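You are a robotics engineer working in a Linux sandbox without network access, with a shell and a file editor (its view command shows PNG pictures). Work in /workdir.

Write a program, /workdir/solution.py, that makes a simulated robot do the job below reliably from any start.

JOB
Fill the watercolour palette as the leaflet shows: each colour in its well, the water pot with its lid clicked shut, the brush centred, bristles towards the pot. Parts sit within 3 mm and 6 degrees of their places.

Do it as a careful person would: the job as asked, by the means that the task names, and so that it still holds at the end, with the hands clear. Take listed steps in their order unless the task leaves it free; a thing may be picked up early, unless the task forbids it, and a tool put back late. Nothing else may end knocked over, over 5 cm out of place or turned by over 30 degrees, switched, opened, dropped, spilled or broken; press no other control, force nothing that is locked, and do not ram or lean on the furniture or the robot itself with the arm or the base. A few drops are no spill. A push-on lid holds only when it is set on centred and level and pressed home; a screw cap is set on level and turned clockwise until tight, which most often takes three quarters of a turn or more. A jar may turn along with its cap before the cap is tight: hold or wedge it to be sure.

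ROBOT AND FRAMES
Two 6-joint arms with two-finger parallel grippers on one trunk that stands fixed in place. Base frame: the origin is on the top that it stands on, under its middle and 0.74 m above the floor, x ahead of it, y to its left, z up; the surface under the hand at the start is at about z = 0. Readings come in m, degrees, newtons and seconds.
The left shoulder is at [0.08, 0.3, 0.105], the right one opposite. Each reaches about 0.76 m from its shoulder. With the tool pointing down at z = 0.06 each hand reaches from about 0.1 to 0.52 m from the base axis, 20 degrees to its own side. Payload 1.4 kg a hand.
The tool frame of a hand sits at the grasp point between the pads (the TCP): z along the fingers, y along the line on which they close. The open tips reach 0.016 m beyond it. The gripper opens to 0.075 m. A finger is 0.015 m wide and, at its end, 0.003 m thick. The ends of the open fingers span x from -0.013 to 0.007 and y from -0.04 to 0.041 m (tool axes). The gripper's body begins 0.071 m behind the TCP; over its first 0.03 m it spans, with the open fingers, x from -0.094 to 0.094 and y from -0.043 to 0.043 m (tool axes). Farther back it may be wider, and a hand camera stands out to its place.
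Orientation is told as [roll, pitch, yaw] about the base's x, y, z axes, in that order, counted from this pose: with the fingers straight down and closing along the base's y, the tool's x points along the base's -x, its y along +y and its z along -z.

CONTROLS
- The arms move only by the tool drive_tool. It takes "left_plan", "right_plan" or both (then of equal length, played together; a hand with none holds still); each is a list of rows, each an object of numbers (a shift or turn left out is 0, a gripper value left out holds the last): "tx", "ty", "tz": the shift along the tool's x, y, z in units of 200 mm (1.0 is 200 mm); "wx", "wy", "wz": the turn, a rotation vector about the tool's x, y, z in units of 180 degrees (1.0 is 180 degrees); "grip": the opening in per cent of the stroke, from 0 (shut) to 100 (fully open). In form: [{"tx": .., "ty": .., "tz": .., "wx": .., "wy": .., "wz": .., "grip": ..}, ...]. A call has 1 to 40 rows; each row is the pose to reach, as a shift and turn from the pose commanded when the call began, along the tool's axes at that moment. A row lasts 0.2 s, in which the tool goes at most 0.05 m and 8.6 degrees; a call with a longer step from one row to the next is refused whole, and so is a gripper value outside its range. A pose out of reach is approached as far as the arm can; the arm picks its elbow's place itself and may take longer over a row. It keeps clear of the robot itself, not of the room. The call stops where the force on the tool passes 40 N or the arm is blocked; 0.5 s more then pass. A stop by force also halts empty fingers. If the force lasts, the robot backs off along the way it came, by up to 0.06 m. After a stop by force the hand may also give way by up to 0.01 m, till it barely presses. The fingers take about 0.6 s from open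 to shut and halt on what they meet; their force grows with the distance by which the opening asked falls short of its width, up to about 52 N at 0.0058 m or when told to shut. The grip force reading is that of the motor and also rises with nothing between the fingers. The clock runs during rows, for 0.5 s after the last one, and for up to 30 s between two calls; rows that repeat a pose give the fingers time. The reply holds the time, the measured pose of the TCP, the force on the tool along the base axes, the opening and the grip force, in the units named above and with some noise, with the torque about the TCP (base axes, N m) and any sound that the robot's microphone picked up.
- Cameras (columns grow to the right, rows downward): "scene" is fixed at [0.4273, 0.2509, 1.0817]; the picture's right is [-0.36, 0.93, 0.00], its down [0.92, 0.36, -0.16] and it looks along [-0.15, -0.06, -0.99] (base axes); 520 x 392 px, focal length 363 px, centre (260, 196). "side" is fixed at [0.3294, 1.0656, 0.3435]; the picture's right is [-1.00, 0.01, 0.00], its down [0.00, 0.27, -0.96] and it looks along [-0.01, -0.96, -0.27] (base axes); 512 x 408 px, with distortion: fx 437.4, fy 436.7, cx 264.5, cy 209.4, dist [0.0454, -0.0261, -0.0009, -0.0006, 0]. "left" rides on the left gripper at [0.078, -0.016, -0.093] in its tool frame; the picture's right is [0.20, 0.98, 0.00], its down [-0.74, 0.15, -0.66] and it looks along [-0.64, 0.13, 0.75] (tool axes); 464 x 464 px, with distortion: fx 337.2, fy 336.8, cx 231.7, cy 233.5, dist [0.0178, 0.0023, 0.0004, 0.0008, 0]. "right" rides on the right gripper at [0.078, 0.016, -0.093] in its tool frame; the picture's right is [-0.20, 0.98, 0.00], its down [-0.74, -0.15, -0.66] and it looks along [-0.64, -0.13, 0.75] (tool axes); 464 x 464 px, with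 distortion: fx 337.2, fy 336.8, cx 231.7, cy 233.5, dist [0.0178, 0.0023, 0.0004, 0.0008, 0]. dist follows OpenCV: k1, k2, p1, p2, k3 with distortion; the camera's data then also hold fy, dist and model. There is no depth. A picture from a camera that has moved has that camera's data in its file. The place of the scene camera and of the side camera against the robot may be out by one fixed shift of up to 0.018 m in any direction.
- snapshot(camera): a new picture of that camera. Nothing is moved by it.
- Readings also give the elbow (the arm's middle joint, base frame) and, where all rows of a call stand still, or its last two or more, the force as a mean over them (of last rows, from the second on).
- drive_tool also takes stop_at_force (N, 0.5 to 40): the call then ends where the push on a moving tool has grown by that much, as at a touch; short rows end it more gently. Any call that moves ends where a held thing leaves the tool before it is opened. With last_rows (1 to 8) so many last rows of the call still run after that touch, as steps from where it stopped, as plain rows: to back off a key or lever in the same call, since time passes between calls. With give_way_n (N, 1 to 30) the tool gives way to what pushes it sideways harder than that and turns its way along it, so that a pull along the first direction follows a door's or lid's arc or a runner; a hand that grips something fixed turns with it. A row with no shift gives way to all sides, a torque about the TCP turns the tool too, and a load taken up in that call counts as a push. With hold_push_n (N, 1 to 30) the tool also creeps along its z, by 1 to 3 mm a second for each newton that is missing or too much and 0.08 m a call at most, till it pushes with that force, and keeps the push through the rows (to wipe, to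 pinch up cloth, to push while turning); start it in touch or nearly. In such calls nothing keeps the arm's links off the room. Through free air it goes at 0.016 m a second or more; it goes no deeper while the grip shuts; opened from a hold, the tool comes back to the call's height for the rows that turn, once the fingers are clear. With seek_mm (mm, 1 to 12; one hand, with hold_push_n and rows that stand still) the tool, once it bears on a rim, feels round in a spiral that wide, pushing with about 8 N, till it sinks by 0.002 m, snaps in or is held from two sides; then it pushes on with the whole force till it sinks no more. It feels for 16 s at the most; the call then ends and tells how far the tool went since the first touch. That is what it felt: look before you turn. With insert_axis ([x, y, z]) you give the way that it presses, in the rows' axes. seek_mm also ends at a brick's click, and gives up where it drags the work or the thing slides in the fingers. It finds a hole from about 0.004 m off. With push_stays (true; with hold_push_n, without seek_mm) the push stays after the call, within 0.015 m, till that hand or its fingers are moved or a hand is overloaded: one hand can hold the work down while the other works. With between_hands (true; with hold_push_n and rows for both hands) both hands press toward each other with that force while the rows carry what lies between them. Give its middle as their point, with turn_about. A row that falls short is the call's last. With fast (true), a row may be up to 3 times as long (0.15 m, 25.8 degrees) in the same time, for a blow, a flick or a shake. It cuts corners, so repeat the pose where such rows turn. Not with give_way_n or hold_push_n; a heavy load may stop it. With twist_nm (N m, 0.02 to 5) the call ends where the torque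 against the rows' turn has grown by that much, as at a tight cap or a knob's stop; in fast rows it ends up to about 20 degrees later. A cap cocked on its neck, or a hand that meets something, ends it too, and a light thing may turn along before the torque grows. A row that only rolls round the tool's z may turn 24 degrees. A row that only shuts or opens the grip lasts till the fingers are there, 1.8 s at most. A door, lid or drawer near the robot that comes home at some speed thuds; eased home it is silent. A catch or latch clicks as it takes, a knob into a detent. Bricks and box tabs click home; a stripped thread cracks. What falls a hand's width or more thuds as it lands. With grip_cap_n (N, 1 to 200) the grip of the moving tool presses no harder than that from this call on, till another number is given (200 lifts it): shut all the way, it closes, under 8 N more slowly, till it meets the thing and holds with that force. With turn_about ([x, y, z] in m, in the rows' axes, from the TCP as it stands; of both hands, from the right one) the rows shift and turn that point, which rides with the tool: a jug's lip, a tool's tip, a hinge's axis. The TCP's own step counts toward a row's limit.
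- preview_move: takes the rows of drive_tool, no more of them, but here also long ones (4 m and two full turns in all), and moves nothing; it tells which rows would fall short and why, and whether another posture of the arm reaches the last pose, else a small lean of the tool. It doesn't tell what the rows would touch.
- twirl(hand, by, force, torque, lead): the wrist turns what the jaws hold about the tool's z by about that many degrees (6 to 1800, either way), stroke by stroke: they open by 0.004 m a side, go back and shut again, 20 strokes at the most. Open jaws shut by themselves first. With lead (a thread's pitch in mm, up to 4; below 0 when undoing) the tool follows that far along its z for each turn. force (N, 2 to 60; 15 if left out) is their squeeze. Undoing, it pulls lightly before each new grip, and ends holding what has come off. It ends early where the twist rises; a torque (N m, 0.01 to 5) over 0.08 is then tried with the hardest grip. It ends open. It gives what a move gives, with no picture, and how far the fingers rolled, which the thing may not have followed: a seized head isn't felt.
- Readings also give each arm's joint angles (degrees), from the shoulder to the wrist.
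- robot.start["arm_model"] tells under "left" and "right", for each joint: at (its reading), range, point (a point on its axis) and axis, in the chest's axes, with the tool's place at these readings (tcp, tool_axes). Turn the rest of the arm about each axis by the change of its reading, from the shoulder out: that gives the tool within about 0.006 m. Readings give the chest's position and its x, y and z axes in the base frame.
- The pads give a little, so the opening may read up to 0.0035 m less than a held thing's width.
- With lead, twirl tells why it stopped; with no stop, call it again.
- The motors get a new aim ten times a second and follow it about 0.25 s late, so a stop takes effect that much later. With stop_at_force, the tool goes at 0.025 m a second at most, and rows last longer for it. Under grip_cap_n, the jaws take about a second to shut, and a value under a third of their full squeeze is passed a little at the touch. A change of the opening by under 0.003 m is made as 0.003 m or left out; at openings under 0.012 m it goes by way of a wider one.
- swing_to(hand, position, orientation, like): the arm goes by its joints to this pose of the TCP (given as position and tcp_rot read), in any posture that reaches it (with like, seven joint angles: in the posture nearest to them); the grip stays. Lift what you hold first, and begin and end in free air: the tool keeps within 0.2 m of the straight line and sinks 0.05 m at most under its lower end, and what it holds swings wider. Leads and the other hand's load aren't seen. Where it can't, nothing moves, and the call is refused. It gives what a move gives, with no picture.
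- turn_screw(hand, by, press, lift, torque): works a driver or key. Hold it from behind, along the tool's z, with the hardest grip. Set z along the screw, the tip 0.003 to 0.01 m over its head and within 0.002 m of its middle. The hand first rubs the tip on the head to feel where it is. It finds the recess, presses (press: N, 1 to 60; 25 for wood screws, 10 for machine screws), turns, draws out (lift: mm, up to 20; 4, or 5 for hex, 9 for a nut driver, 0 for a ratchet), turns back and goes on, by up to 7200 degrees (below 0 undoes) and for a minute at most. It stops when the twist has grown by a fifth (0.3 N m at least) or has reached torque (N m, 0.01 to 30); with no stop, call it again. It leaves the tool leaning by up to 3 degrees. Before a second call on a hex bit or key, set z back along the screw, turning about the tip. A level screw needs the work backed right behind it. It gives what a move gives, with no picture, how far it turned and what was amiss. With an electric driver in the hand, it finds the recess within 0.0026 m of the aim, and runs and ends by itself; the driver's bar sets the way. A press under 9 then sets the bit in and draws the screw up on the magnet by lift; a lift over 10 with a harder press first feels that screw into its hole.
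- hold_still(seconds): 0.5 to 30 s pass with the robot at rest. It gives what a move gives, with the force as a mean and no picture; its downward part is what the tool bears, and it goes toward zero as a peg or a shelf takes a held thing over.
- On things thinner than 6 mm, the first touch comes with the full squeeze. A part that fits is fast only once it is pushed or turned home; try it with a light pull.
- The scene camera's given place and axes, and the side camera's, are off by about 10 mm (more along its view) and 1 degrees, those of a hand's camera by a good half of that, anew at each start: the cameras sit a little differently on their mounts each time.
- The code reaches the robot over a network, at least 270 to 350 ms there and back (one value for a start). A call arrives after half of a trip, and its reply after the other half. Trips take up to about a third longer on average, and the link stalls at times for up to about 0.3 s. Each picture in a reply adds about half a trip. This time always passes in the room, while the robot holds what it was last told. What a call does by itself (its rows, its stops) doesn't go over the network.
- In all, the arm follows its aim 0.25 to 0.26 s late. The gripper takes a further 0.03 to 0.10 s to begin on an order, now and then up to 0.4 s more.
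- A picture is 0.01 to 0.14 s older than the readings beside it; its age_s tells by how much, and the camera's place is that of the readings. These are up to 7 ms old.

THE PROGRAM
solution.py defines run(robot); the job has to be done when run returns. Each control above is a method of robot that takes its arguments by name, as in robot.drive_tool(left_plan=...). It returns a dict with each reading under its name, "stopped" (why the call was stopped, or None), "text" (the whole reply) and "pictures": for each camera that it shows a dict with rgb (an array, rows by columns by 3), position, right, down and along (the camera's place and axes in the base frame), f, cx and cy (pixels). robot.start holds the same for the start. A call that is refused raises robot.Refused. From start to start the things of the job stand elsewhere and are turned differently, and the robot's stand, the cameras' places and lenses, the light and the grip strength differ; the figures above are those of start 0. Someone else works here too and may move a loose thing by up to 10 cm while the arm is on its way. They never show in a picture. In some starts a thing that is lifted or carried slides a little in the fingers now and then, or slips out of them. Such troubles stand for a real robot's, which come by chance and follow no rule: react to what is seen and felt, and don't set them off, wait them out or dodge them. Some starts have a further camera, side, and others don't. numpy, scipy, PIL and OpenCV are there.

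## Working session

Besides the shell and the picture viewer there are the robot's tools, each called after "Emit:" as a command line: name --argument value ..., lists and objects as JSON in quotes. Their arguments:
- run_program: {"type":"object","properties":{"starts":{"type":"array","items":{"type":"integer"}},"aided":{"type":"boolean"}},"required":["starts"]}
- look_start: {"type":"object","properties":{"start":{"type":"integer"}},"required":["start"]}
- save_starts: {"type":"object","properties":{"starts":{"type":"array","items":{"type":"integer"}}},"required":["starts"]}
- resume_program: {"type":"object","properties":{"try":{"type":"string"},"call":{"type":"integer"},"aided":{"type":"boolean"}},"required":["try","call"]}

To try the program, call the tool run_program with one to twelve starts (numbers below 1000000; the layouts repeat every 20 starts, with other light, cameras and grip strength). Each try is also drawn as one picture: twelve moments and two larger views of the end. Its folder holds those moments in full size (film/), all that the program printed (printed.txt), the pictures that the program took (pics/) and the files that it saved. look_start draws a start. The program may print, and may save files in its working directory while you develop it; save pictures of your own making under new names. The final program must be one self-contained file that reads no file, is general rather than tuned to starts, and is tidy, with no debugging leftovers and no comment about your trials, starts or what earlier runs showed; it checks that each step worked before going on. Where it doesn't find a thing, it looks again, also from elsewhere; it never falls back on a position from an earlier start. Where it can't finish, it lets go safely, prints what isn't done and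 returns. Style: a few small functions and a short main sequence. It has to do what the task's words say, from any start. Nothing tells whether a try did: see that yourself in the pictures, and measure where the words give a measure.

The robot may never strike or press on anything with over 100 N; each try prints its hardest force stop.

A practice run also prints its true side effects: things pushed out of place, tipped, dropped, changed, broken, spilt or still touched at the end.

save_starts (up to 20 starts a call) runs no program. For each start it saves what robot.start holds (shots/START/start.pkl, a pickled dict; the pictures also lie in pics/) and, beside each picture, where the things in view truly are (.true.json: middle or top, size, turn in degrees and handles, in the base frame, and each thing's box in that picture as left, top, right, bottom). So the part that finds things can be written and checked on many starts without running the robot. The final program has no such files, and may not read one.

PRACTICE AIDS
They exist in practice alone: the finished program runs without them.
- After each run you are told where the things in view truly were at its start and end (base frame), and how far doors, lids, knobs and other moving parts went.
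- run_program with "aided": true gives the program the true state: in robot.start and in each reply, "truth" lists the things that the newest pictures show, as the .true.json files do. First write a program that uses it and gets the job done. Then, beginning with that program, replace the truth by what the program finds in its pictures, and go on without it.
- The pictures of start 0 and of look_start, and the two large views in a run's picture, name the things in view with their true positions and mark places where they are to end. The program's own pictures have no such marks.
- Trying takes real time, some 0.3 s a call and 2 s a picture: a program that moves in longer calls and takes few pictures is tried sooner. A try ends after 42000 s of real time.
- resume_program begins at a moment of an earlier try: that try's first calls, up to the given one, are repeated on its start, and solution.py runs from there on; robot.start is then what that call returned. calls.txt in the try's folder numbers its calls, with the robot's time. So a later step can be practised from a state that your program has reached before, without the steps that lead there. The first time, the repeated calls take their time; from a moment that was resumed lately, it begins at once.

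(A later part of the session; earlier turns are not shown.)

```bash
cd /workdir && cat src/c_vision.py src/d_arm.py
```

```text
# ---------------------------------------------------------------- fitting outlines to pictures

TONES = dict(grey=lambda rgb: rgb.mean(-1), white=lambda rgb: rgb.min(-1), red=lambda rgb: rgb[..., 0] - rgb[..., 1])


class Picture:
    """A picture, the pose of its camera and the solids that block its view."""

    def __init__(self, data):
        self.rgb = cv2.GaussianBlur(data['rgb'].astype(np.float32), (0, 0), 0.7)
        self.focal = np.array([data['f'], data.get('fy', data['f'])])
        self.centre = np.array([data['cx'], data['cy']])
        self.distortion = data.get('dist', np.zeros(5))
        axes = Rotation.from_matrix(np.array([data['right'], data['down'], data['along']]).T)
        self.pose = pose(axes.as_matrix(), data['position'])
        self.hand, self.blockers = [], []

    @property
    def eye(self):
        return self.pose[:3, 3]

    def pixels(self, points):
        local = (points - self.eye) @ self.pose[:3, :3]
        x, y = np.moveaxis(local[..., :2] / np.maximum(local[..., 2:], 0.01), -1, 0)
        k1, k2, p1, p2, k3 = self.distortion
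        r = np.minimum(x * x + y * y, 2)
        gain = 1 + r * (k1 + r * (k2 + r * k3))
        return self.centre + self.focal * np.stack([x * gain + 2 * p1 * x * y + p2 * (r + 2 * x * x),
                                                    y * gain + 2 * p2 * x * y + p1 * (r + 2 * y * y)], -1)

    def sample(self, pixels):
        flat = pixels.reshape(len(pixels), -1, 2).astype(np.float32)
        values = cv2.remap(self.rgb, flat, None, cv2.INTER_CUBIC, borderMode=cv2.BORDER_REPLICATE)
        return values.reshape(pixels.shape[:-1] + (3,))

    def colour(self, points):
        return np.median(self.sample(self.pixels(points)), 0)

    def shows(self, points):
        pixels = self.pixels(points)
        seen = ((pixels > 3) & (pixels < np.array(self.rgb.shape[1::-1]) - 4)).all(1)
        for solid in self.hand + self.blockers:
            seen &= ~solid.hides(points, self.eye, MM)
        return seen

    def trace(self, outline, T):
        """An outline's rows at a pose, their pixels, and the normals to the edges there."""
        rows = outline(apply(inv(T), self.eye))
        at, ahead, aside = self.pixels(apply(T, rows[:, :3] + 1e-4 * np.array([0 * rows[:, :3], rows[:, 3:6], rows[:, 6:9]])))
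        normals = unit(ahead - at)[:, ::-1] * [1, -1]
        return rows, at, normals * np.where(np.sum(normals * (aside - at), 1) < 0, -1, 1)[:, None]

    def edges_near(self, at, normals, lighter, tone, reach):
        """How far along each normal the best edge lies, and its contrast."""
        steps = np.arange(-reach - 1, reach + 1.1, 0.5)
        spread = np.linspace(-1.5, 1.5, 4)[:, None, None] * normals[:, ::-1] * [1, -1]
        lines = at[:, None, None] + steps[:, None, None] * normals[:, None, None] + spread.swapaxes(0, 1)[:, None]
        profile = self.sample(lines).mean(2)
        toned = TONES[tone](profile)
        slope = np.where(lighter[:, None] > 0, toned[:, 2:] - toned[:, :-2],
                         norm(profile[:, 2:] - profile[:, :-2], axis=2) / 1.7)
        before, here, after, steps = slope[:, :-2], slope[:, 1:-1], slope[:, 2:], steps[2:-2]
        peaks = np.where((here >= before) & (here >= after), np.maximum(here, 0), 0)
        best = np.arange(len(at)), np.argmax(np.sqrt(peaks) * np.exp(-(steps / reach) ** 2), 1)
        fine = 0.25 * (before - after)[best] / np.minimum((before - 2 * here + after)[best], -1e-6)
        return steps[best[1]] + np.clip(fine, -0.5, 0.5), peaks[best]

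    def fit(self, thing, prior, spread, axes=AXES, reaches=(6, 4, 3, 2, 2)):
        """The pose near the prior that lays a thing's outline on the picture's edges, and how well it does.

        The spread tells how far the prior may be out along and about the axes, in mm and degrees.
        """
        scaled = np.kron(np.eye(2), prior[:3, :3].T @ axes) / (np.array(spread) * np.repeat([MM, DEG], 3))
        T, stiffness = prior, scaled @ scaled.T + np.diag(np.r_[0, 0, 0, 1e8 * thing.spindle])
        for reach in reaches:
            rows, at, normals = self.trace(thing.outline, T)
            seen = self.shows(apply(T, rows[:, :3]))
            if seen.sum() < 12:
                return T, 0.0
            rows, at, normals = rows[seen], at[seen], normals[seen]
            offsets, contrast = self.edges_near(at, normals, rows[:, 9], thing.tone, reach)
            trust = contrast / (contrast + 3) * (contrast > 1.5)
            moves = np.array([np.tile(a, (len(rows), 1)) for a in (X, Y, Z)] + [np.cross(a, rows[:, :3]) for a in (X, Y, Z)])
            slopes = np.sum((self.pixels(apply(T, rows[:, :3] + 1e-5 * moves)) - at) * normals, 2).T / 1e-5
            step, off_prior = np.zeros(6), between(prior, T)
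            for _ in range(4):
                weighted = slopes.T * trust / (1 + ((slopes @ step - offsets) / (0.25 * reach)) ** 2) / 0.6 ** 2
                step = np.linalg.solve(weighted @ slopes + stiffness, weighted @ offsets - stiffness @ off_prior)
            T = T @ nudge(step)
        return T, np.mean(trust * np.exp(-((slopes @ step - offsets) / 0.8) ** 2))

    @functools.lru_cache(maxsize=4)
    def edge_maps(self, tone):
        """At half the size: how clearly the picture changes, and how clearly it gets lighter, in each of 16 ways."""
        small = cv2.resize(cv2.GaussianBlur(self.rgb, (0, 0), 1.1), None, fx=0.5, fy=0.5)
        ways = ring(16)[:, :2].astype(np.float32)
        slope = np.stack(np.gradient(TONES[tone](small))[::-1], -1)
        rising = np.maximum(slope @ ways.T / (norm(slope, axis=-1, keepdims=True) + 2), 0) ** 4
        slope = np.stack(np.gradient(small, axis=(1, 0)), -1)
        either = (norm(slope @ ways.T, axis=2) / (norm(slope, axis=(2, 3))[..., None] + 4)) ** 4
        return np.moveaxis(np.dstack([either, rising]), -1, 0).copy()

    def slide(self, thing, guesses, radius):
        """Slide each guessed pose of a thing over the picture by up to a radius; gives (score, pose), best first."""
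        span = int(radius * self.focal[0] / norm(guesses[0][:3, 3] - self.eye) / 2) + 1
        maps = np.pad(self.edge_maps(thing.tone), ((0, 0), (span, span), (span, span)))
        windows, found = sliding_window_view(maps, (2 * span + 1,) * 2, (1, 2)), []
        for T in guesses:
            rows, at, normals = self.trace(thing.outline, T)
            seen = self.shows(apply(T, rows[:, :3]))
            if seen.sum() < 12:
                continue
            column, line = ((at[seen] + 0.5) / 2).astype(int).T
            way = np.round(heading(normals[seen].T) * 8 / np.pi).astype(int) % 16 + 16 * rows[seen, 9].astype(int)
            scores = windows[way, line, column].sum(0) / (seen.sum() + 8)
            dv, du = np.array(np.unravel_index(scores.argmax(), scores.shape)) - span
            depth = (T[:3, 3] - self.eye) @ self.pose[:3, 2]
            found.append((scores.max(), shift(self.pose[:3, :2] @ ([du, dv] / self.focal) * 2 * depth) @ T))
        return sorted(found, key=lambda item: -item[0])

    def search(self, thing, guesses, radius, spread, axes=AXES, tries=4):
        """The best fit from guesses that may be out by the radius, and its score."""
        fits = [self.fit(thing, T, spread, axes, (5, 4, 3, 2, 2)) for _, T in self.slide(thing, guesses, radius)[:tries]]
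        return max(fits, key=lambda fit: fit[1], default=(guesses[0], 0.0))


# ---------------------------------------------------------------- the arm

JOINTS = [0, 1, 3, 4, 5, 6]
FRICTION = np.array([0.2, 0.35, 0.35, 0.35, 0.3, 0.25]) * DEG
SHAKE = np.array([0.3, 0.55, -0.7, 0.6, 0.3, 0.35]) * DEG
STIFFNESS = np.array([80, 80, 80, 22, 22, 22])
HUB = np.radians([0, 100, 65, 90])
STROKE, ELBOW_BEND, ELBOW_FOLD = 75 * MM, 32 * DEG, 125 * DEG
CAMERA = np.array([78, -16, -93]) * MM


class Chain:
    """The kinematics of an arm: three parallel joints between a base joint and a two-joint wrist."""

    def __init__(self, model, chest):
        self.rest, self.limits = np.radians(model['at'])[JOINTS], np.radians(model['range'])[JOINTS]
        self.points, self.axes = np.array(model['point'])[JOINTS] + chest, unit(np.array(model['axis'])[JOINTS])
        self.tool = pose(Rotation.from_matrix(np.transpose(model['tool_axes'])).as_matrix(), np.add(model['tcp'], chest))
        self.wrist = self.points[5] + self.axes[5] * ((self.points[4] - self.points[5]) @ self.axes[5])

    def motions(self, q):
        """How each link has moved from the model's posture."""
        steps = [about(p, axis * a) for p, axis, a in zip(self.points, self.axes, q - self.rest)]
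        return list(itertools.accumulate(steps, np.matmul))

    def forward(self, q):
        return self.motions(q)[-1] @ self.tool

    def inverse(self, T):
        """The joint angles for a pose, whatever their limits; None beyond the arm's length."""
        (base, shoulder, elbow, hand, _, _), (up, side, _, _, swivel, roll) = self.points, self.axes
        motion = T @ inv(self.tool)
        first = angle(self.wrist - base, apply(motion, self.wrist) - base, up)
        motion = about(base, -first * up) @ motion
        pointing = motion[:3, :3] @ roll
        pitch = angle(np.cross(side, roll), np.cross(side, pointing), side)
        fifth = angle(roll, turn(-pitch * side) @ pointing, swivel)
        sixth = angle(swivel, turn(-fifth * swivel) @ turn(-pitch * side) @ motion[:3, :3] @ swivel, roll)
        goal = apply(motion, self.wrist) + turn(pitch * side) @ (hand - self.wrist) - shoulder
        upper, fore = elbow - shoulder, hand - elbow
        cosine = (goal @ goal - upper @ upper - fore @ fore) / (2 * norm(upper) * norm(fore))
        if abs(cosine) > 1:
            return None
        third = np.arccos(cosine) - angle(upper, fore, side)
        second = angle(upper + turn(third * side) @ fore, goal, side)
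        middle = self.limits.mean(1)
        q = self.rest + [first, second, third, pitch - second - third, fifth, sixth]
        return (q - middle + np.pi) % (2 * np.pi) - np.pi + middle

    def load(self, q):
        """Roughly the torque of the arm's weight about each joint."""
        links = self.motions(q)
        masses = ((1, 1.3, self.points[1:3].mean(0)), (2, 1.0, self.points[2:4].mean(0)), (3, 0.5, self.points[4]),
                  (4, 0.4, self.points[4]), (5, 0.8, apply(self.tool, np.array([-44, 0, -110]) * MM)))
        moments = np.array([[*(mass * apply(links[link], place)), mass] for link, mass, place in masses])
        beyond = np.cumsum(np.vstack([np.zeros(4), moments])[::-1], 0)[::-1]
        arms = [b[:3] - b[3] * apply(link, p) for b, link, p in zip(beyond, links, self.points)]
        return np.sum(np.cross(arms, -9.8 * Z) * [link[:3, :3] @ a for link, a in zip(links, self.axes)], 1)


class Arm:
    """The left arm. Poses are true ones: the joints' offsets and sag are allowed for."""

    def __init__(self, robot):
        self.robot, self.reply = robot, robot.start
        self.chain = Chain(robot.start['arm_model']['left'], robot.start['chest position'])
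        self.told_mount = inv(self.chain.tool) @ Picture(robot.start['pictures']['left']).pose
        self.mount = pose(self.told_mount[:3, :3], CAMERA)
        self.offsets, self.sag = np.zeros(6), np.array([0, 0.0005, 0.0015, 0.012, 0.003, 0])
        self.angles, self.droop, self.heard = self.chain.rest, np.zeros(6), ''
        self.aim, self.adrift = self.chain.tool, True

    @property
    def opening(self):
        return self.reply['left_opening']

    @property
    def tool(self):
        return self.true_pose(self.angles)

    def true_pose(self, q):
        return self.chain.forward(q + self.offsets + self.sag * self.chain.load(q))

    def reaches(self, T, margin=3 * DEG):
        q = self.chain.inverse(T)
        low, high = self.chain.limits.T
        return q is not None and q[2] > ELBOW_BEND and all((low + margin < q - self.offsets) & (q - self.offsets < high - margin))

    def joints(self, T):
        q = self.chain.inverse(T)
        if q is None:
            raise Trouble('a pose is out of reach')
        return q - self.offsets - self.sag * self.chain.load(q)

    def call(self, control, **arguments):
        try:
            return getattr(self.robot, control)(**arguments)
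        except self.robot.Refused as refusal:
            raise Trouble(f'{control} was refused: {refusal}') from refusal

    def note(self, reply):
        self.reply, self.heard = reply, self.heard + str(reply.get('heard', ''))
        R = Rotation.from_euler('xyz', reply['left_tcp_rot'], degrees=True).as_matrix()
        self.read = pose(R @ DOWN, reply['left_position'])
        q = self.chain.inverse(self.read)
        self.angles = np.radians(reply['left_joint angles'])[JOINTS] if q is None else q

    def swing(self, T):
        """Go to a pose by the joints, which also tells anew what pose the robot was last commanded."""
        aim = self.chain.forward(self.joints(T))
        rot = Rotation.from_matrix(aim[:3, :3] @ DOWN).as_euler('xyz', degrees=True)
        self.note(self.call('swing_to', hand='left', position=aim[:3, 3].tolist(), orientation=rot.tolist(),
                            like=list(self.reply['left_joint angles'])))
        self.aim, self.adrift = aim, False

    def rows(self, aims):
        steps = [between(self.aim, T) / np.repeat([0.2, np.pi], 3) for T in aims]
        return [dict(zip(('tx', 'ty', 'tz', 'wx', 'wy', 'wz'), step.tolist())) for step in steps]

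    def allows(self, poses):
        """Whether the robot, which keeps clear of its own body, would let the tool get to the poses."""
        postures = [self.joints(T) for T in poses]
        hub = np.r_[postures[0][0], HUB, postures[0][5]]
        way = [*np.linspace(self.angles, hub, 7), *np.linspace(hub, postures[0], 7), *postures]
        return 'fall short' not in self.call('preview_move', left_plan=self.rows(map(self.chain.forward, way)))['text']

    def play(self, postures, opening=None, slack=20 * MM, **options):
        """Run through joint postures, one to a row, and end within the slack of the last one."""
        postures = np.clip(postures, *(self.chain.limits.T + [[DEG / 2], [-DEG / 2]]))
        for first in range(0, len(postures), 40):
            aims = [self.chain.forward(q) for q in postures[first:first + 40]]
            rows = self.rows(aims)
            if opening is not None:
                rows[0]['grip'] = float(np.clip(100 * opening / STROKE, 0, 100))
            self.note(self.call('drive_tool', left_plan=rows, **options))
            self.aim = aims[-1]
            if self.reply['stopped'] or norm(between(self.aim, self.read)[:3]) > slack:
                self.aim, self.adrift = self.read, True
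                raise Trouble(self.reply['stopped'] or 'the arm did not get where it was sent')

    def spaced(self, postures, step):
        """Postures from the commanded one through the given ones, at most a row's step apart."""
        out = [self.chain.inverse(self.aim)]
        for q in postures:
            start = out[-1]
            path = [self.chain.forward(start + f * (q - start)) for f in np.linspace(0, 1, 5)]
            gaps = np.array([between(A, B) for A, B in zip(path, path[1:])])
            count = int(4 * max(norm(gaps[:, :3], axis=1).max() / step, norm(gaps[:, 3:], axis=1).max() / (7 * DEG))) + 1
            out += [start + (q - start) * (i + 1) / count for i in range(count)]
        return out[1:]

    def glide(self, poses, step):
        """Move through nearby poses in straight lines, leading each joint by its friction."""
        here, path = self.tool, []
        for T in poses:
            gap = between(here, T)
            count = int(max(norm(gap[:3]) / step, norm(gap[3:]) / (6 * step))) + 1
            path += [self.joints(here @ nudge(gap * (i + 1) / count)) for i in range(count)]
            here = T
        postures, behind = [], self.angles
        for q in path:
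            lead = np.clip(2 * (q - behind), -FRICTION, FRICTION)
            postures.append(q + lead + self.droop)
            behind = np.clip(behind, q - FRICTION / 2, q + FRICTION / 2)
        self.play(self.spaced(postures, 0.04))

    def settle(self, T):
        """Go to a nearby pose and shake the joints free of their friction there."""
        q = self.joints(T)
        way = self.spaced([q + self.droop], 6 * MM)
        shakes = [way[-1] + SHAKE * size * (-1) ** i for i, size in enumerate(np.linspace(1.6, 0.6, 6)) for _ in range(2)]
        self.play(way + shakes + way[-1:])
        self.droop = np.clip(self.droop + 0.3 * (q - self.angles), -FRICTION, FRICTION)

    def lean_on(self, T, point, force):
        """Aim the joints beyond a pose, just so that their springs push a point down with about that force."""
        q = self.joints(T)
        levers = [(apply(self.chain.forward(q + 1e-4 * e) - self.chain.forward(q), point))[2] / 1e-4 for e in np.eye(6)]
        beyond = q - force * np.array(levers) / STIFFNESS
        self.play(self.spaced([beyond], 3 * MM) + [beyond] * 3, slack=np.inf)

    def grip(self, opening, force=None):
        options = {} if force is None else dict(grip_cap_n=force)
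        self.play([self.chain.inverse(self.aim)] * 2, opening, **options)

    def look(self):
        picture = Picture(self.robot.snapshot(camera='left')['pictures']['left'])
        q = self.chain.inverse(picture.pose @ inv(self.told_mount))
        self.angles = self.angles if q is None else q
        tool = self.tool
        picture.pose = tool @ self.mount
        picture.hand = [Solid(apply(tool, hull)) for hull in hand_hulls(self.opening)]
        return picture
```

```bash
cd /workdir && cat src/e_world.py src/f_clear.py src/g_calibrate.py
```

```text
# ---------------------------------------------------------------- the things on the table

def lying(step, turns, *tilts):
    """Attitudes with some tilts about a thing's x and y, each at all headings."""
    return [turn(yaw * DEG * Z) @ turn(np.r_[tilt, 0] * DEG) for tilt in tilts for yaw in range(0, turns, step)]


class Thing:
    """Something with an outline to find in pictures and convex hulls to keep clear of; it is round about its spindle."""
    tone, hulls, spindle, pose = 'white', (), np.zeros(3), None

    def __init__(self, name):
        self.name = name

    def solids(self):
        return [] if self.pose is None else [Solid(apply(self.pose, hull)) for hull in self.hulls]

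    def covers(self, point):
        """Whether a point lies on the thing as seen from above."""
        return any(solid.distance(np.r_[point[:2], solid.centre[2]]) < 6 * MM for solid in self.solids())


class Board(Thing):
    tone, hulls = 'grey', [box((640, 270, 30), -15 * Z)]

    def outline(self, eye):
        return frame((0, 0, 0), 640, 270, (40, 20), -1, 0, 0.02)


class Leaflet(Thing):
    hulls = [np.array([(x, y, z) for x in (-215, 215) for y, z in ((-100, 0), (52, 268), (100, 268), (100, 0))]) * MM]

    def outline(self, eye):
        a, b, c, d = (-210, -96, 2), (210, -96, 2), (210, 57, 265), (-210, 57, 265)
        return np.vstack([edge(a, b, Y, 30), edge(d, c, -Y, 30), edge(a, d, X, 20), edge(b, c, -X, 20)])


class Palette(Thing):
    hulls = [box((250, 150, 20), -10 * Z)] + [box((8, 17, 17), (x, -56, 8.5)) for x in (-40, 20)]
    rim = frame((0, 0, 0), 250, 150, (30, 18), -1, 0, 0.02)

    def __init__(self, parts):
        super().__init__('palette')
        self.parts = parts

    def outline(self, eye):
        return np.vstack([self.rim] + [part.mark() + np.r_[part.place[:3, 3], np.zeros(7)] for part in self.parts])


class Part(Thing):
    """A thing that belongs at a place in the palette's frame."""
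    bite, twins, flips = 9 * MM, [np.eye(4)], [np.eye(4)]
    axis, slack, doubt, distance = Z, 0, (10, 10, 4, 10, 10, 10), 0.15
    play, depth, shade, handle = 3 * MM, 3.5 * MM, 0.18, np.zeros(3)

    def __init__(self, name, place=None, tint=None):
        super().__init__(name)
        self.place, self.tint, self.last_seen, self.done = place, tint, None, False

    def lose(self):
        if self.pose is not None:
            self.last_seen, self.pose = self.pose[:3, 3], None

    def mismatch(self, picture, T):
        """How unlike the part's colour the picture is at a pose, allowing for glare, shade and a colour cast."""
        tint, points = self.look_from(unit(apply(inv(T), picture.eye)))
        points = apply(T, points)[picture.shows(apply(T, points))]
        if len(points) < 4:
            return 2.0
        colour = picture.colour(points)
        gain, oddness = self.lighting(picture, T, colour, tint)
        error, glare, shade = gain * colour - tint, 0.3 * np.subtract(250, tint), self.shade * np.array(tint)
        return oddness + np.sqrt(error @ np.linalg.solve(100 * AXES + np.outer(glare, glare) + np.outer(shade, shade), error))

    def lighting(self, picture, T, colour, tint):
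        """A gain that makes up for the light on it, and a cost for colour where it should be white or the reverse."""
        return 1, 0

    def look_from(self, side):
        """The colour that it shows to one side, and where."""
        return self.tint, self.face

    def mark(self):
        """What shows of its place on the palette."""
        return np.zeros((0, 10))

    def up(self):
        """Which of its sides lies uppermost, in its own frame."""
        return max(np.vstack([AXES, -AXES]), key=self.pose[2, :3].dot)

    def closings(self):
        """The directions in which the fingers can close on it, in its own frame."""
        return [axis for axis in np.vstack([AXES, -AXES]) if not axis @ self.up()]

    def extent(self, axis):
        return np.ptp(self.hulls[0] @ axis)

    def lands(self, up):
        """How far from upright it comes to rest when it is let go with that side up."""
        planes = self.shape.planes
        return np.arccos(-planes[np.argmax(planes[:, :3] @ up / planes[:, 3]), 2])

    def shape(self):
        return Solid(self.hulls[0])

    def paths(self):
        """Chains of its poses, in the palette's frame, that lead it into its place."""
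        return [[self.place @ step @ twin for step in way] for twin in self.twins for way in self.ways_in()]


class Pan(Part):
    hulls, twins, flips = [box(PAN_SIZE)], [np.eye(4), pose(turn(np.pi * Z))], [np.eye(4), pose(turn(np.pi * Y))]
    paint, groove = frame((0, 0, 6.7), 21.3, 33.3, (6, 9)), frame((0, 0, 6.9), 21.9, 33.9, (4, 6))
    rim, well = frame((0, 0, 7), 22.6, 34.6, (5, 7)), frame(-Z, 25.2, 37.2, (4, 5))
    face, shade = grid((-4, 0, 4), (-8, 0, 8), [7]) * MM, 0.1
    rests = lying(15, 180, (0, 0)) + lying(20, 360, (20, 0), (0, 25), (90, 0), (0, 90))

    def outline(self, eye):
        inner = [self.paint] if self.name != 'white pan' else [self.groove] * int(norm(eye) < 0.16)
        return np.vstack([tub_outline(eye)] + inner * int(unit(eye)[2] > 0.2))

    def lighting(self, picture, T, colour, tint):
        across = self.rim[:, None, :3] + np.linspace(-0.7, 0.7, 5)[:, None] * MM * self.rim[:, None, 6:9]
        colours, blur = picture.sample(picture.pixels(apply(T, across))), 0.2 * norm(T[:3, 3] - picture.eye)
        white = np.percentile(colours[np.arange(len(colours)), colours.min(2).argmax(1)], 60, axis=0).clip(1)
        stained = max(0.8 - blur - white.min() / white.max(), 0)
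        bare = max((colour / white).min() - 0.8 - blur, 0) * (tint != PAINTS['white'])
        return (235 / white.mean() / (1 + blur)) ** 0.6, 20 * stained + 30 * bare

    def look_from(self, side):
        if side[2] > 0.2:
            return self.tint, self.face
        return PAINTS['white'], self.face * ([1, 1, -1] if side[2] < -0.2 else [0.5, 0.5, 0])

    def mark(self):
        return self.paint[1::2] if self.done else self.well

    def ways_in(self):
        """Dip one corner into the well, draw it into the well's corner, and lay the pan level."""
        for sides in grid((-1, 1), (-1, 1), [0]):
            tilt, corner = np.cross(Z, sides * [7.5, 5, 0]) * DEG, (sides - Z) * PAN_SIZE / 2 * MM
            yield [shift((sides * aside + Z * up) * MM) @ about(corner, tilt * share)
                   for aside, up, share in ((-2.6, 11, 1), (-2.6, 2.5, 1), (5, 2.5, 1), (5, 1, 0.2), (1, -1.5, 0))]


class Round(Part):
    spindle, twins = Z, [level((0, 0, 0), yaw * DEG) for yaw in range(0, 360, 15)]

    def up(self):
        return unit(self.pose[2, :3] * ([0, 0, 1] if abs(self.pose[2, 2]) > 0.7 else [1, 1, 0]))

    def closings(self):
        return ring(16) if self.up()[2] else [side * np.cross(Z, self.up()) for side in (-1, 1)]


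class Pot(Round):
    tone, hulls, bite, depth = 'grey', [drum(22, -18, 18)], 15 * MM, 5 * MM
    face, rests = ring(8) * 12 * MM + 18 * MM * Z, [AXES] + lying(15, 360, (15, 0), (90, 0))

    def outline(self, eye):
        blur = max(0.5, 4 * norm(eye))
        return np.vstack(drum_outline(eye, 21.6 + blur, 17.9, 1) + [circle(17.9 * Z, 21.6 - blur, 36)] * int(eye[2] > 0))

    def mark(self):
        return super().mark() if self.done else circle(-8 * Z, 22.8, 24)

    def ways_in(self):
        for side in ring(4):
            tilt, edge_point = np.cross(Z, side) * 6 * DEG, (22 * side - 18 * Z) * MM
            yield [shift((side * aside + Z * up) * MM) @ about(edge_point, tilt * share)
                   for aside, up, share in ((-2.5, 15, 1), (-2.5, 6.5, 1), (5, 6.5, 1), (5, 3, 0.2), (1, 0, 0), (0, -5, 0))]


class Lid(Round):
    tone, hulls, bite, depth = 'grey', [drum(25, -6, 6)], 9.5 * MM, 3.3 * MM
    face, rests = ring(8) * 15 * MM + 6 * MM * Z, [AXES] + lying(30, 360, (15, 0))

    def outline(self, eye):
        return np.vstack(drum_outline(eye, 25.1, 5.6, 0))

    def ways_in(self):
        for side in ring(4):
            tilt, edge_point = np.cross(Z, side) * 12 * DEG, (23 * side - 6 * Z) * MM
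            yield [shift((side * aside + Z * up) * MM) @ about(edge_point, tilt * share)
                   for aside, up, share in ((4, 14, 1), (4, 0, 1), (-6, 0, 1), (-6, -1, 0.4), (-3, -3, 0), (0, -1, 0))]


class Brush(Part):
    tone, hulls, bite = 'red', [box((173, 11, 11))], 10.5 * MM
    face, rests = np.linspace(-55 * MM * X, 20 * MM * X, 9), lying(4, 360, (0, 0))
    axis, slack, doubt, distance = X, 0.1, (10, 10, 4, 2, 2, 5), 0.19
    spindle, play, handle = X, 1.8 * MM, -7 * MM * X

    def outline(self, eye):
        handle = ((-86.7, -61.5, (3, 5.45), 6), (-61.5, 38.3, (5.45, 5.45), 18))
        sides = [side for a, b, radii, count in handle for side in limb(a * X, b * X, radii, eye, count)]
        return np.vstack(sides + [band(-86.7, 3, eye, X, 1), band(38.3, 5.3, eye, -X, 1), band(58.5, 5, eye, X, 0)])

    def closings(self):
        return [Y, -Y]

    def ways_in(self):
        yield [shift(up * MM * Z) for up in (17, 0)]


def all_parts():
    """The parts in the order of the leaflet's steps, each with its place."""
    pans = [Pan(f'{colour} pan', shift((well + Z) * MM), PAINTS[colour]) for colour, well in zip(PAINTS, WELLS)]
    return pans + [Pot('water pot', shift((POT_WELL + 8 * Z) * MM), (175, 173, 169)),
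                   Lid('lid', shift((POT_WELL + 23 * Z) * MM), (108, 176, 169)),
                   Brush('brush', shift(np.array([1.4, -56, 10.5]) * MM), (200, 100, 85))]


# ---------------------------------------------------------------- keeping clear of them

def wire(corners, gap):
    """The corners, and points along all lines between them."""
    points = np.vstack([np.linspace(a, b, int(norm(a - b) / gap) + 2) for a, b in itertools.combinations(corners, 2)])
    return np.vstack([corners, points[np.unique((points / (0.6 * gap)).round(), axis=0, return_index=True)[1]]])


ARM_BASE = np.array([0.06, 0.3, 0])
RIGHT_BASE, RIGHT_REST = np.array([0.06, -0.3, 0]), np.array([0.24, -0.48, 0.14])
FIXTURES = [Solid(corners) for corners in (
    box((4000, 4000, 100), -50 * Z), drum(58, 0, 110), drum(52, 0, 170) + ARM_BASE,
    np.vstack([drum(32, 0, 800), drum(65, 0, 400) + RIGHT_BASE]),
    np.vstack([drum(65, 0, 400) + RIGHT_BASE, drum(80, -20, 260) + RIGHT_REST]))]
FLOOR = Solid(box((4000, 4000, 60)))
BALL = unit(grid(*[(-1, 0, 1)] * 3))
FINGER_POINTS = np.vstack([wire(np.array(piece) * MM, gap * MM) for piece, gap in zip(FINGER_PIECES, (6, 16))])
BODY_POINTS = np.vstack([wire(box((108, 110, 26), (-42, 0, -78)), 30 * MM), drum(34, -190, -130) - 44 * MM * X,
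                         np.linspace([-0.01, 0, -0.11], CAMERA, 8)])


def clearance(arm, T, opening, solids, load=np.zeros((0, 3))):
    """The least gap between the hand, with the points that it carries, and the solids."""
    finger = FINGER_POINTS + Y * opening / 2
    camera = arm.mount[:3, 3] + 19 * MM * BALL + 5 * MM * unit(CAMERA)
    wrist = apply(T @ inv(arm.chain.tool), arm.chain.wrist)
    motor = wrist + 0.055 * unit(np.cross(np.cross(Z, wrist - ARM_BASE), -T[:3, 2])) + 0.045 * BALL
    points = np.vstack([apply(T, np.vstack([finger, finger * [1, -1, 1], BODY_POINTS, camera, load])), motor])
    return min(solid.distance(points).min() for solid in solids if norm(solid.centre - T[:3, 3]) < solid.radius + 0.3)


def outward(p):
    return unit((p - ARM_BASE) * [1, 1, 0])


def stance(p, lean, roll):
    """The tool's axes over a place: leaned away from the arm's base, then rolled."""
    return turn(heading(outward(p)) * Z) @ turn(-lean * DEG * Y) @ DOWN @ turn(roll * DEG * Z)


def exits(arm, T):
    """Postures above a pose, drawn in or leaned only as far as need be."""
    out, found = outward(T[:3, 3]), []
    for height in (0.012, 0.025, 0.045, 0.08, 0.13):
        options = sorted(grid((0, 15, 30, 50, 80, -20), (0, 7, 15, 30)), key=lambda c: abs(c[0]) + 2 * c[1])
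        poses = (shift(height * Z - back * MM * out) @ about(T[:3, 3], lean * DEG * np.cross(out, Z)) @ T for back, lean in options)
        found += [arm.joints(above) for above in itertools.islice(filter(arm.reaches, poses), 1)]
    return found


def route(arm, goal, opening, solids, load):
    """The shortest of some chains of postures that lead to a pose clear of the solids."""
    start, first, last = arm.tool, arm.angles, arm.joints(goal)
    ends = [(T[:3, 3], clearance(arm, T, opening, solids, load) - 2 * MM) for T in (start, goal)]

    @functools.cache
    def free(a, b, margin):
        for q in np.linspace(a, b, int(np.abs(np.subtract(b, a)).max() / (3 * DEG)) + 3)[1:]:
            T = arm.true_pose(q)
            need = min([margin] + [gap + 0.25 * max(norm(T[:3, 3] - p) - 0.01, 0) for p, gap in ends])
            if clearance(arm, T, opening, solids, load) < need:
                return False
        return True

    hubs = [[np.r_[first[0] * a + last[0] * (1 - a), HUB, first[5] * b + last[5] * (1 - b)]]
            for a, b in grid((0, 0.5, 1), (0, 0.5, 1))]
    hubs += [[np.r_[0, HUB, q[5]] for q in (first, last)]]
    ups, downs = ([[]] + [[q] for q in exits(arm, T)] for T in (start, goal))
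    paths = [[first] + up + hub + down + [last] for up in ups for hub in [[]] + hubs for down in downs]
    paths.sort(key=lambda path: norm(np.diff(path, axis=0) * [1, 1, 1, 0.5, 0.5, 0.2], axis=1).sum())
    for margin, path in itertools.product((13 * MM if len(load) else 20 * MM, 8 * MM, 2 * MM), paths):
        if all(free(tuple(a), tuple(b), margin) for a, b in zip(path, path[1:])):
            return path[1:]
    raise Trouble('there is no clear way for the arm')


def viewpoints(arm, target, solids, distance, roll=0, lean=0):
    """Poses from which the hand's camera looks steeply at a place, past the fingertips; the best come first."""
    options = []
    for leaning, rolling, farther in grid(range(-10, 50, 10), range(-100, 101, 25), (0, 0.03, 0.07)):
        R = stance(target, leaning, rolling)
        for up, aside in ((14, 0), (0, 0), (16, 20), (16, -20)):
            ray = R @ arm.mount[:3, :3] @ turn(np.radians([up, aside, 0])) @ Z
            cost = 60 * (1 + ray[2]) + 150 * farther + abs(rolling - roll) / 6 + abs(leaning - lean) / 6 - up / 5 + abs(aside)
            options.append((cost, pose(R, target - (distance + farther) * ray - R @ arm.mount[:3, 3])))
    for _, T in sorted(options, key=lambda option: option[0]):
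        if arm.reaches(T) and arm.joints(T)[2] < ELBOW_FOLD and clearance(arm, T, STROKE, solids) > 25 * MM:
            yield T


# ---------------------------------------------------------------- calibration

def find_mount(arm, picture):
    """Where the hand's camera sits against the fingers, from their outline in its picture."""
    fingers = Thing('fingers')
    fingers.tone, fingers.outline = 'grey', lambda eye: finger_outline(arm.opening)
    picture.pose, picture.hand = pose(arm.told_mount[:3, :3], CAMERA), []
    guesses = [shift(depth * MM * picture.pose[:3, 2] + across * MM * picture.pose[:3, 0])
               for depth in range(-21, 22, 3) for across in (-8, 0, 8)]
    T, score = picture.search(fingers, guesses, 0.02, (8, 8, 8, 0.4, 0.4, 0.4))
    return inv(T) @ picture.pose, score


def fit_arm(arm, views, palette):
    """Joint offsets and camera mount that make all views agree on a level palette; gives its pose."""
    mount = arm.mount

    def misfit(x):
        arm.offsets, arm.mount = x[:6], mount @ nudge(x[6:12])
        lying = level(np.r_[palette[:2, 3], PALETTE_TOP] + x[12:15], heading(palette[:, 0]) + x[15])
        return lying, np.array([between(arm.true_pose(q), lying @ inv(seen) @ inv(arm.mount)) for q, seen in views])

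    spread = np.r_[np.array([0.2, 1.5, 1.5, 2, 2, 3]) * DEG, [0.5 * MM] * 3, [0.3 * DEG] * 3, 0.1, 0.1, 1.5 * MM, 1]
    noise = np.repeat([0.7 * MM, 0.2 * DEG], 3)
    best = least_squares(lambda x: np.r_[(misfit(x)[1] / noise).ravel(), x / spread], np.zeros(16), x_scale=spread, loss='soft_l1')
    lying, errors = misfit(best.x)
    return lying, np.median(norm(errors[:, :3], axis=1))
```

```bash
cd /workdir && cat src/h_bench.py src/i_survey.py
```

```text
# ---------------------------------------------------------------- the arm among the things

TILTS = np.vstack([12 * ring(8), 24 * ring(8)])
STEEP = np.sin(24 * DEG)


def headings(p, step, turns=360):
    return [level(p, yaw * DEG) for yaw in range(0, turns, step)]


def levelled(T, height):
    return level(np.r_[T[:2, 3], height], heading(T[:, 0]))


def steep(part, eye):
    """Whether a part is seen steeply enough, as against its top and the table, for its edges to be trusted."""
    return min(unit(eye - part.pose[:3, 3])[2], unit(apply(inv(part.pose), eye)) @ part.up()) > STEEP


class Bench:
    """The arm, where the things are believed to be, and what the hand holds."""

    def __init__(self, robot):
        self.robot, self.arm, self.parts = robot, Arm(robot), all_parts()
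        self.palette, self.board, self.leaflet = Palette(self.parts), Board('board'), Leaflet('leaflet')
        self.clutter, self.held, self.grasp, self.correction = [], None, None, np.eye(4)
        self.grasps_tried, self.ways_tried, self.misses, self.unsure = [], [], 0, False

    def solids(self, *left_out):
        things = [self.palette, self.board, self.leaflet] + self.parts
        return FIXTURES + self.clutter + [solid for thing in things if thing not in left_out for solid in thing.solids()]

    def set_palette(self, T):
        self.palette.pose, self.unsure = T, False
        for part in self.parts:
            if part.done:
                part.pose = T @ part.place

    def travel(self, goal, opening=None):
        """Go to a pose in free air, round everything that is known; slowly and low with a load."""
        load = apply(self.grasp, wire(self.held.hulls[0], 12 * MM)) if self.held else np.zeros((0, 3))
        path = route(self.arm, goal, max(self.arm.opening, opening or 0), self.solids(self.held) + [FLOOR], load)
        postures = self.arm.spaced(path, 0.014 if self.held else 0.03) + path[-1:]
        self.arm.play(postures, opening, slack=25 * MM if self.arm.adrift else 10 * MM)
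        if self.arm.adrift:
            self.arm.swing(goal)

    def view(self, target, distance, roll=0, lean=0, opening=STROKE):
        """Take a picture of a place from above."""
        for T in itertools.islice(viewpoints(self.arm, target, self.solids() + [FLOOR], distance, roll, lean), 0, 25, 5):
            try:
                self.travel(T, opening)
                return self.arm.look()
            except Trouble:
                continue
        raise Trouble('there is no place to look from')

    def spot(self, thing, picture, spread, turns=(), axes=AXES, firmness=1):
        """A thing's pose in a picture and its score: near where it was, unless it fits much better shifted or turned."""
        picture.blockers = self.solids(thing, self.board)[len(FIXTURES):]
        near = picture.fit(thing, thing.pose, spread, axes)
        if near[1] > 0.7:
            return near
        spindle = thing.pose[:3, :3] @ thing.spindle
        turns = [vector - spindle * (spindle @ vector) for vector in np.reshape(turns, (-1, 3)) @ axes.T * DEG]
        guesses = [thing.pose] + [about(thing.pose[:3, 3], vector) @ thing.pose for vector in turns]
        far, score = picture.search(thing, guesses, 0.015, spread, axes)
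        jump = norm(between(thing.pose, far) / np.repeat([MM, DEG], 3))
        return (far, score) if score > near[1] + 0.04 + 0.006 * firmness * jump else near

    def check_palette(self, picture):
        T, score = self.spot(self.palette, picture, (4, 4, 2, 0.5, 0.5, 1))
        self.unsure = score < 0.42
        if self.unsure:
            raise Trouble('the palette is not where it was')
        self.set_palette(T)

    def sees(self, part, picture, spread=(3, 3, 2, 4, 4, 4)):
        """Whether a part lies about where it is thought to; it is then known more exactly."""
        T, score = self.spot(part, picture, spread, TILTS)
        print('   mismatch', round(part.mismatch(picture, T), 1))
        for seen in (T @ flip for flip in part.flips):
            if score > 0.43 and part.mismatch(picture, seen) < 7:
                part.pose = levelled(seen, seen[2, 3]) if seen[2, 2] > np.cos(4.5 * DEG) else seen
                return True
        return False

    def follows(self, part, picture):
        """As before, but a flat view tells nothing against it."""
        return not steep(part, picture.eye) or self.sees(part, picture)

    def check_loose(self, part, picture):
        if not self.follows(part, picture):
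            part.lose()
            raise Trouble(f'the {part.name} is not where it was')

    def release(self):
        part, self.held = self.held, None
        part.pose = self.arm.tool @ self.grasp
        return part

    def feel_grip(self):
        """Whether a part is between the fingers; one that no longer is counts as lost."""
        if self.held and abs(self.arm.opening + MM - self.held.extent(self.grasp[1, :3])) > 4 * MM:
            self.release().lose()
        return self.held is not None

    def check_held(self, part, picture):
        """Find how the part sits between the fingers."""
        if not self.feel_grip():
            raise Trouble(f'the {part.name} is not between the fingers')
        tool = self.arm.tool
        part.pose = tool @ self.grasp
        if steep(part, picture.eye):
            T, score = self.spot(part, picture, (1.5, 0.4, 1.5, 1, 3, 1), np.outer(range(-35, 36, 10), Y), tool[:3, :3], 2)
            if score > 0.4:
                part.pose, self.grasp = T, inv(tool) @ T


# ---------------------------------------------------------------- finding the large things

PLAN = np.dstack(np.meshgrid(np.arange(0, 0.9, 0.002), np.arange(-0.4, 0.8, 0.002), [0.015], indexing='ij'))
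ASIDE = [pose(stance(place, 0, 0), place) for place in np.array([[0.14, 0.46, 0.11], [0.17, 0.62, 0.14]])]


def mounds(picture):
    """Corners of hulls round the large yellow things that lie about, such as a rag."""
    red, green, blue = np.moveaxis(picture.sample(picture.pixels(PLAN)), -1, 0)
    yellow = (green - blue - np.maximum(red - green, 0) > 32) & picture.shows(PLAN.reshape(-1, 3)).reshape(red.shape)
    count, labels = cv2.connectedComponents(cv2.morphologyEx(yellow.astype(np.uint8), cv2.MORPH_OPEN, np.ones((15, 15))))
    patches = [PLAN[labels == label] * [1, 1, 0] for label in range(1, count)]
    rims = [points[ConvexHull(points[:, :2]).vertices] for points in patches]
    return [np.vstack([rim, 0.6 * rim + 0.4 * rim.mean(0) + 0.05 * Z]) for rim in rims]


def overview(bench):
    """Move the arm aside and find the large things in the fixed camera's picture, which is returned."""
    for aside in ASIDE[::1 if bench.held else -1]:
        bench.travel(aside)
        scene = Picture(bench.robot.snapshot(camera='scene')['pictures']['scene'])
        scene.pose = bench.correction @ scene.pose
        guesses = headings((0.35, 0.15, PALETTE_TOP), 3)
        T, score = scene.search(bench.palette, guesses, 0.25, (30, 30, 25, 1, 1, 2), tries=12)
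        print('palette', score)
        if score > 0.4:
            bench.set_palette(levelled(T, PALETTE_TOP))
            scene.pose = bench.palette.pose @ inv(T) @ scene.pose
            furnish(bench, scene)
            if bench.board.pose is not None:
                return scene
    raise Trouble('the palette and its board are not in sight')


def furnish(bench, scene):
    """Place the board, the leaflet and any clutter."""
    for thing, height, away in ((bench.board, BOARD_TOP, 0), (bench.leaflet, 0, 0.25)):
        guesses = [T @ shift(away * Y) for T in headings(np.r_[bench.palette.pose[:2, 3], height], 2)]
        T, score = scene.search(thing, guesses, 0.15, (20, 20, 3, 0.3, 0.3, 2), tries=12)
        thing.pose = levelled(T, height) if score > 0.35 else thing.pose
        print(thing.name, score)
    scene.blockers = bench.leaflet.solids() + [Solid(apply(bench.palette.pose, box((270, 170, 40))))]
    bench.clutter = [Solid(corners) for corners in mounds(scene)]
    scene.blockers = bench.leaflet.solids() + FIXTURES[1:]


def calibrate(bench):
    """Look at the palette from several sides to learn where the hand truly is."""
    arm, palette, views = bench.arm, bench.palette, []
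    if bench.leaflet.pose is not None:
        bench.clutter.append(Solid(apply(bench.leaflet.pose, np.vstack([corner + 0.025 * BALL for corner in Leaflet.hulls[0]]))))
    for aside, roll, lean, distance in ((0, 0, 0, 0.24), (50, -75, 0, 0.18), (50, 50, 20, 0.2), (-40, 100, 10, 0.18),
                                        (-40, -25, 30, 0.18), (0, -100, 10, 0.22), (-20, 25, -10, 0.18)):
        middle = palette.pose[:3, 3]
        picture = bench.view(middle + aside * MM * outward(middle), distance, roll, lean)
        guesses = [shift(up * Z) @ about(middle, yaw * DEG * Z) @ palette.pose for yaw in range(-6, 7, 2) for up in (-0.01, 0, 0.01)]
        T, score = picture.search(palette, guesses, 0.05, (20, 20, 20, 4, 4, 4))
        print('calibration view', score)
        if score > 0.5:
            views.append((arm.angles, inv(picture.pose) @ T))
            palette.pose = levelled(T, PALETTE_TOP)
    if len(views) < 4:
        raise Trouble('the hand does not see the palette well enough')
    palette.pose, error = fit_arm(arm, views, palette.pose)
    print('offsets', np.degrees(arm.offsets), error)


def get_ready(bench):
    arm = bench.arm
    arm.mount, _ = find_mount(arm, Picture(bench.robot.start['pictures']['left']))
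    arm.call('swing_to', hand='right', position=RIGHT_REST.tolist(), orientation=[0, -5, -45])
    arm.swing(shift(0.03 * Z) @ arm.tool)
    overview(bench)
    seen = bench.palette.pose
    calibrate(bench)
    bench.correction = bench.palette.pose @ inv(seen)


# ---------------------------------------------------------------- finding the parts

def blobs(picture, least):
    """Places within reach that have edges on all sides as seen from above, the plainest first."""
    plan = cv2.GaussianBlur(picture.sample(picture.pixels(PLAN)), (0, 0), 0.8)
    slope, walls = np.stack(np.gradient(plan, axis=(0, 1)), -1), []
    for x, y, _ in ring(12):
        wall = np.maximum(norm(slope @ [x, y], axis=2) - 0.6 * norm(slope @ [y, -x], axis=2), 0)
        walls.append(np.max([np.roll(wall, (round(r * x), round(r * y)), (0, 1)) for r in range(2, 14)], 0))
    enclosed = cv2.GaussianBlur(np.exp(np.log1p(walls).mean(0)), (0, 0), 3)
    peaks = (enclosed == cv2.dilate(enclosed, np.ones((15, 15)))) & (enclosed > least)
    points = PLAN[peaks][np.argsort(-enclosed[peaks])]
    return [p for p in points[picture.shows(points)] if 0.09 < norm(p - ARM_BASE) < 0.69]


def ground(bench, eye, point):
    """The place on the pot, the palette, the board or the table where a thing lies that is seen through a point."""
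    pots = [(POT_TOP, part) for part in bench.parts if part.done and isinstance(part, Pot)]
    for top, thing in pots + [(PALETTE_TOP, bench.palette), (BOARD_TOP, bench.board), (MM, None)]:
        foot = eye + (point - eye) * (top + 0.01 - eye[2]) / (point[2] - eye[2]) - 0.01 * Z
        if thing is None or any(solid.distance(foot - 5 * MM * Z) < 0 for solid in thing.solids()):
            return foot


def sightings(bench, picture, scene, points, wanted):
    """What the things at some points of a picture could be: a part, its pose and a cost for each guess."""
    found = []
    for probe, weight in PROBES:
        parts = [part for part in wanted if type(part) is type(probe)]
        for point in points[:1 if isinstance(probe, Brush) else None] * bool(parts):
            foot = ground(bench, picture.eye, point)
            guesses = [pose(R, foot + Z * probe.extent(R[2]) / 2) for R in probe.rests]
            T, score = picture.search(probe, guesses, 0.6 * probe.extent(Y) + probe.slack, probe.doubt, tries=3)
            score *= weight * min(0.2 + picture.shows(apply(T, picture.trace(probe.outline, T)[0][:, :3])).mean(), 1)
            for part, flip in itertools.product(parts * int(score > 0.5), probe.flips):
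                cost = 15 * (0.8 - score) + 10 * norm(T[:3, 3] - picture.eye) + 4 * np.sqrt(abs(1 - (T @ flip)[2, 2]))
                found.append((part, T @ flip, cost + part.mismatch(picture, T @ flip) + part.mismatch(scene, T @ flip)))
    return found


def match(found, wanted):
    """Give each part one sighting, no two of them at the same place, in the cheapest way; returns the costs."""
    places, best = [], {}
    for part, T, cost in sorted(found, key=lambda sighting: sighting[2]):
        if all(norm(T[:3, 3] - p) > 0.02 for p in places):
            places.append(T[:3, 3])
        best.setdefault((part, np.argmin([norm(T[:3, 3] - p) for p in places])), (cost, T))
    options = [[best.get((part, i), (UNLIKE, None)) for i in range(len(places) + len(wanted))] for part in wanted]
    costs = {}
    for row, column in zip(*linear_sum_assignment([[cost for cost, _ in line] for line in options])):
        costs[wanted[row]], wanted[row].pose = options[row][column]
    return costs


def take_stock(bench):
    """Find the parts that are not where they were thought to be.

    The fixed camera tells where to look, and the hand's camera what lies there.
    """
    scene = overview(bench)
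    if bench.held:
        return
    board, = bench.board.solids()
    hints = [p for p in blobs(scene, 10) if board.distance(p) < 0.25][:30]
    known = [part for part in bench.parts if part.done or any(part.covers(p) for p in hints)]
    wanted = [part for part in bench.parts if part not in known]
    found, costs = [], {}

    def look_at(target, roll):
        """Look for the wanted parts round a place; gives a test of what else that picture has shown well."""
        try:
            picture = bench.view(target, 0.17, roll)
        except Trouble:
            return lambda p: False
        picture.blockers = scene.blockers
        near = [p for p in [target] + blobs(picture, 14) if norm(p - picture.eye) < 0.3]
        found.extend((part, T, cost) for part, T, cost in sightings(bench, picture, scene, near, wanted)
                     if all(norm(T[:3, 3] - other.pose[:3, 3]) > 0.011 for other in known))
        costs.update(match(found, wanted))
        return lambda p: norm(p - picture.eye) < 0.23 and picture.shows(p + 0.03 * ring(4)).all()

    for part in wanted:
        part.lose()
    for part in wanted:
        if part.last_seen is not None and costs.get(part, UNLIKE) > 8:
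            look_at(part.last_seen, 0)
    everywhere = sorted(TABLE[board.distance(TABLE) < 0.2], key=board.distance)
    for points, roll, limit in ((hints, 0, 8), (hints, 70, 10.5), (everywhere, -40, UNLIKE)):
        while True:
            sure = known + [part for part in costs if costs[part] < limit]
            points = [p for p in points if not any(part.covers(p) for part in sure)]
            if not points or len(sure) == len(bench.parts):
                break
            shown = look_at(points[0], roll)
            points = [p for p in points[1:] if not shown(p)]
    print('stock', {part.name: round(float(cost), 1) for part, cost in costs.items()})


TABLE = np.array([p for p in grid(np.arange(0.03, 0.75, 0.05), np.arange(-0.3, 0.75, 0.05), [0.015]) if 0.1 < norm(p - ARM_BASE) < 0.67])
PROBES = [(Pan('white pan'), 0.88), (Pan('pan'), 1), (Pot('pot'), 1), (Lid('lid'), 1), (Brush('brush'), 1)]
UNLIKE = 13
```

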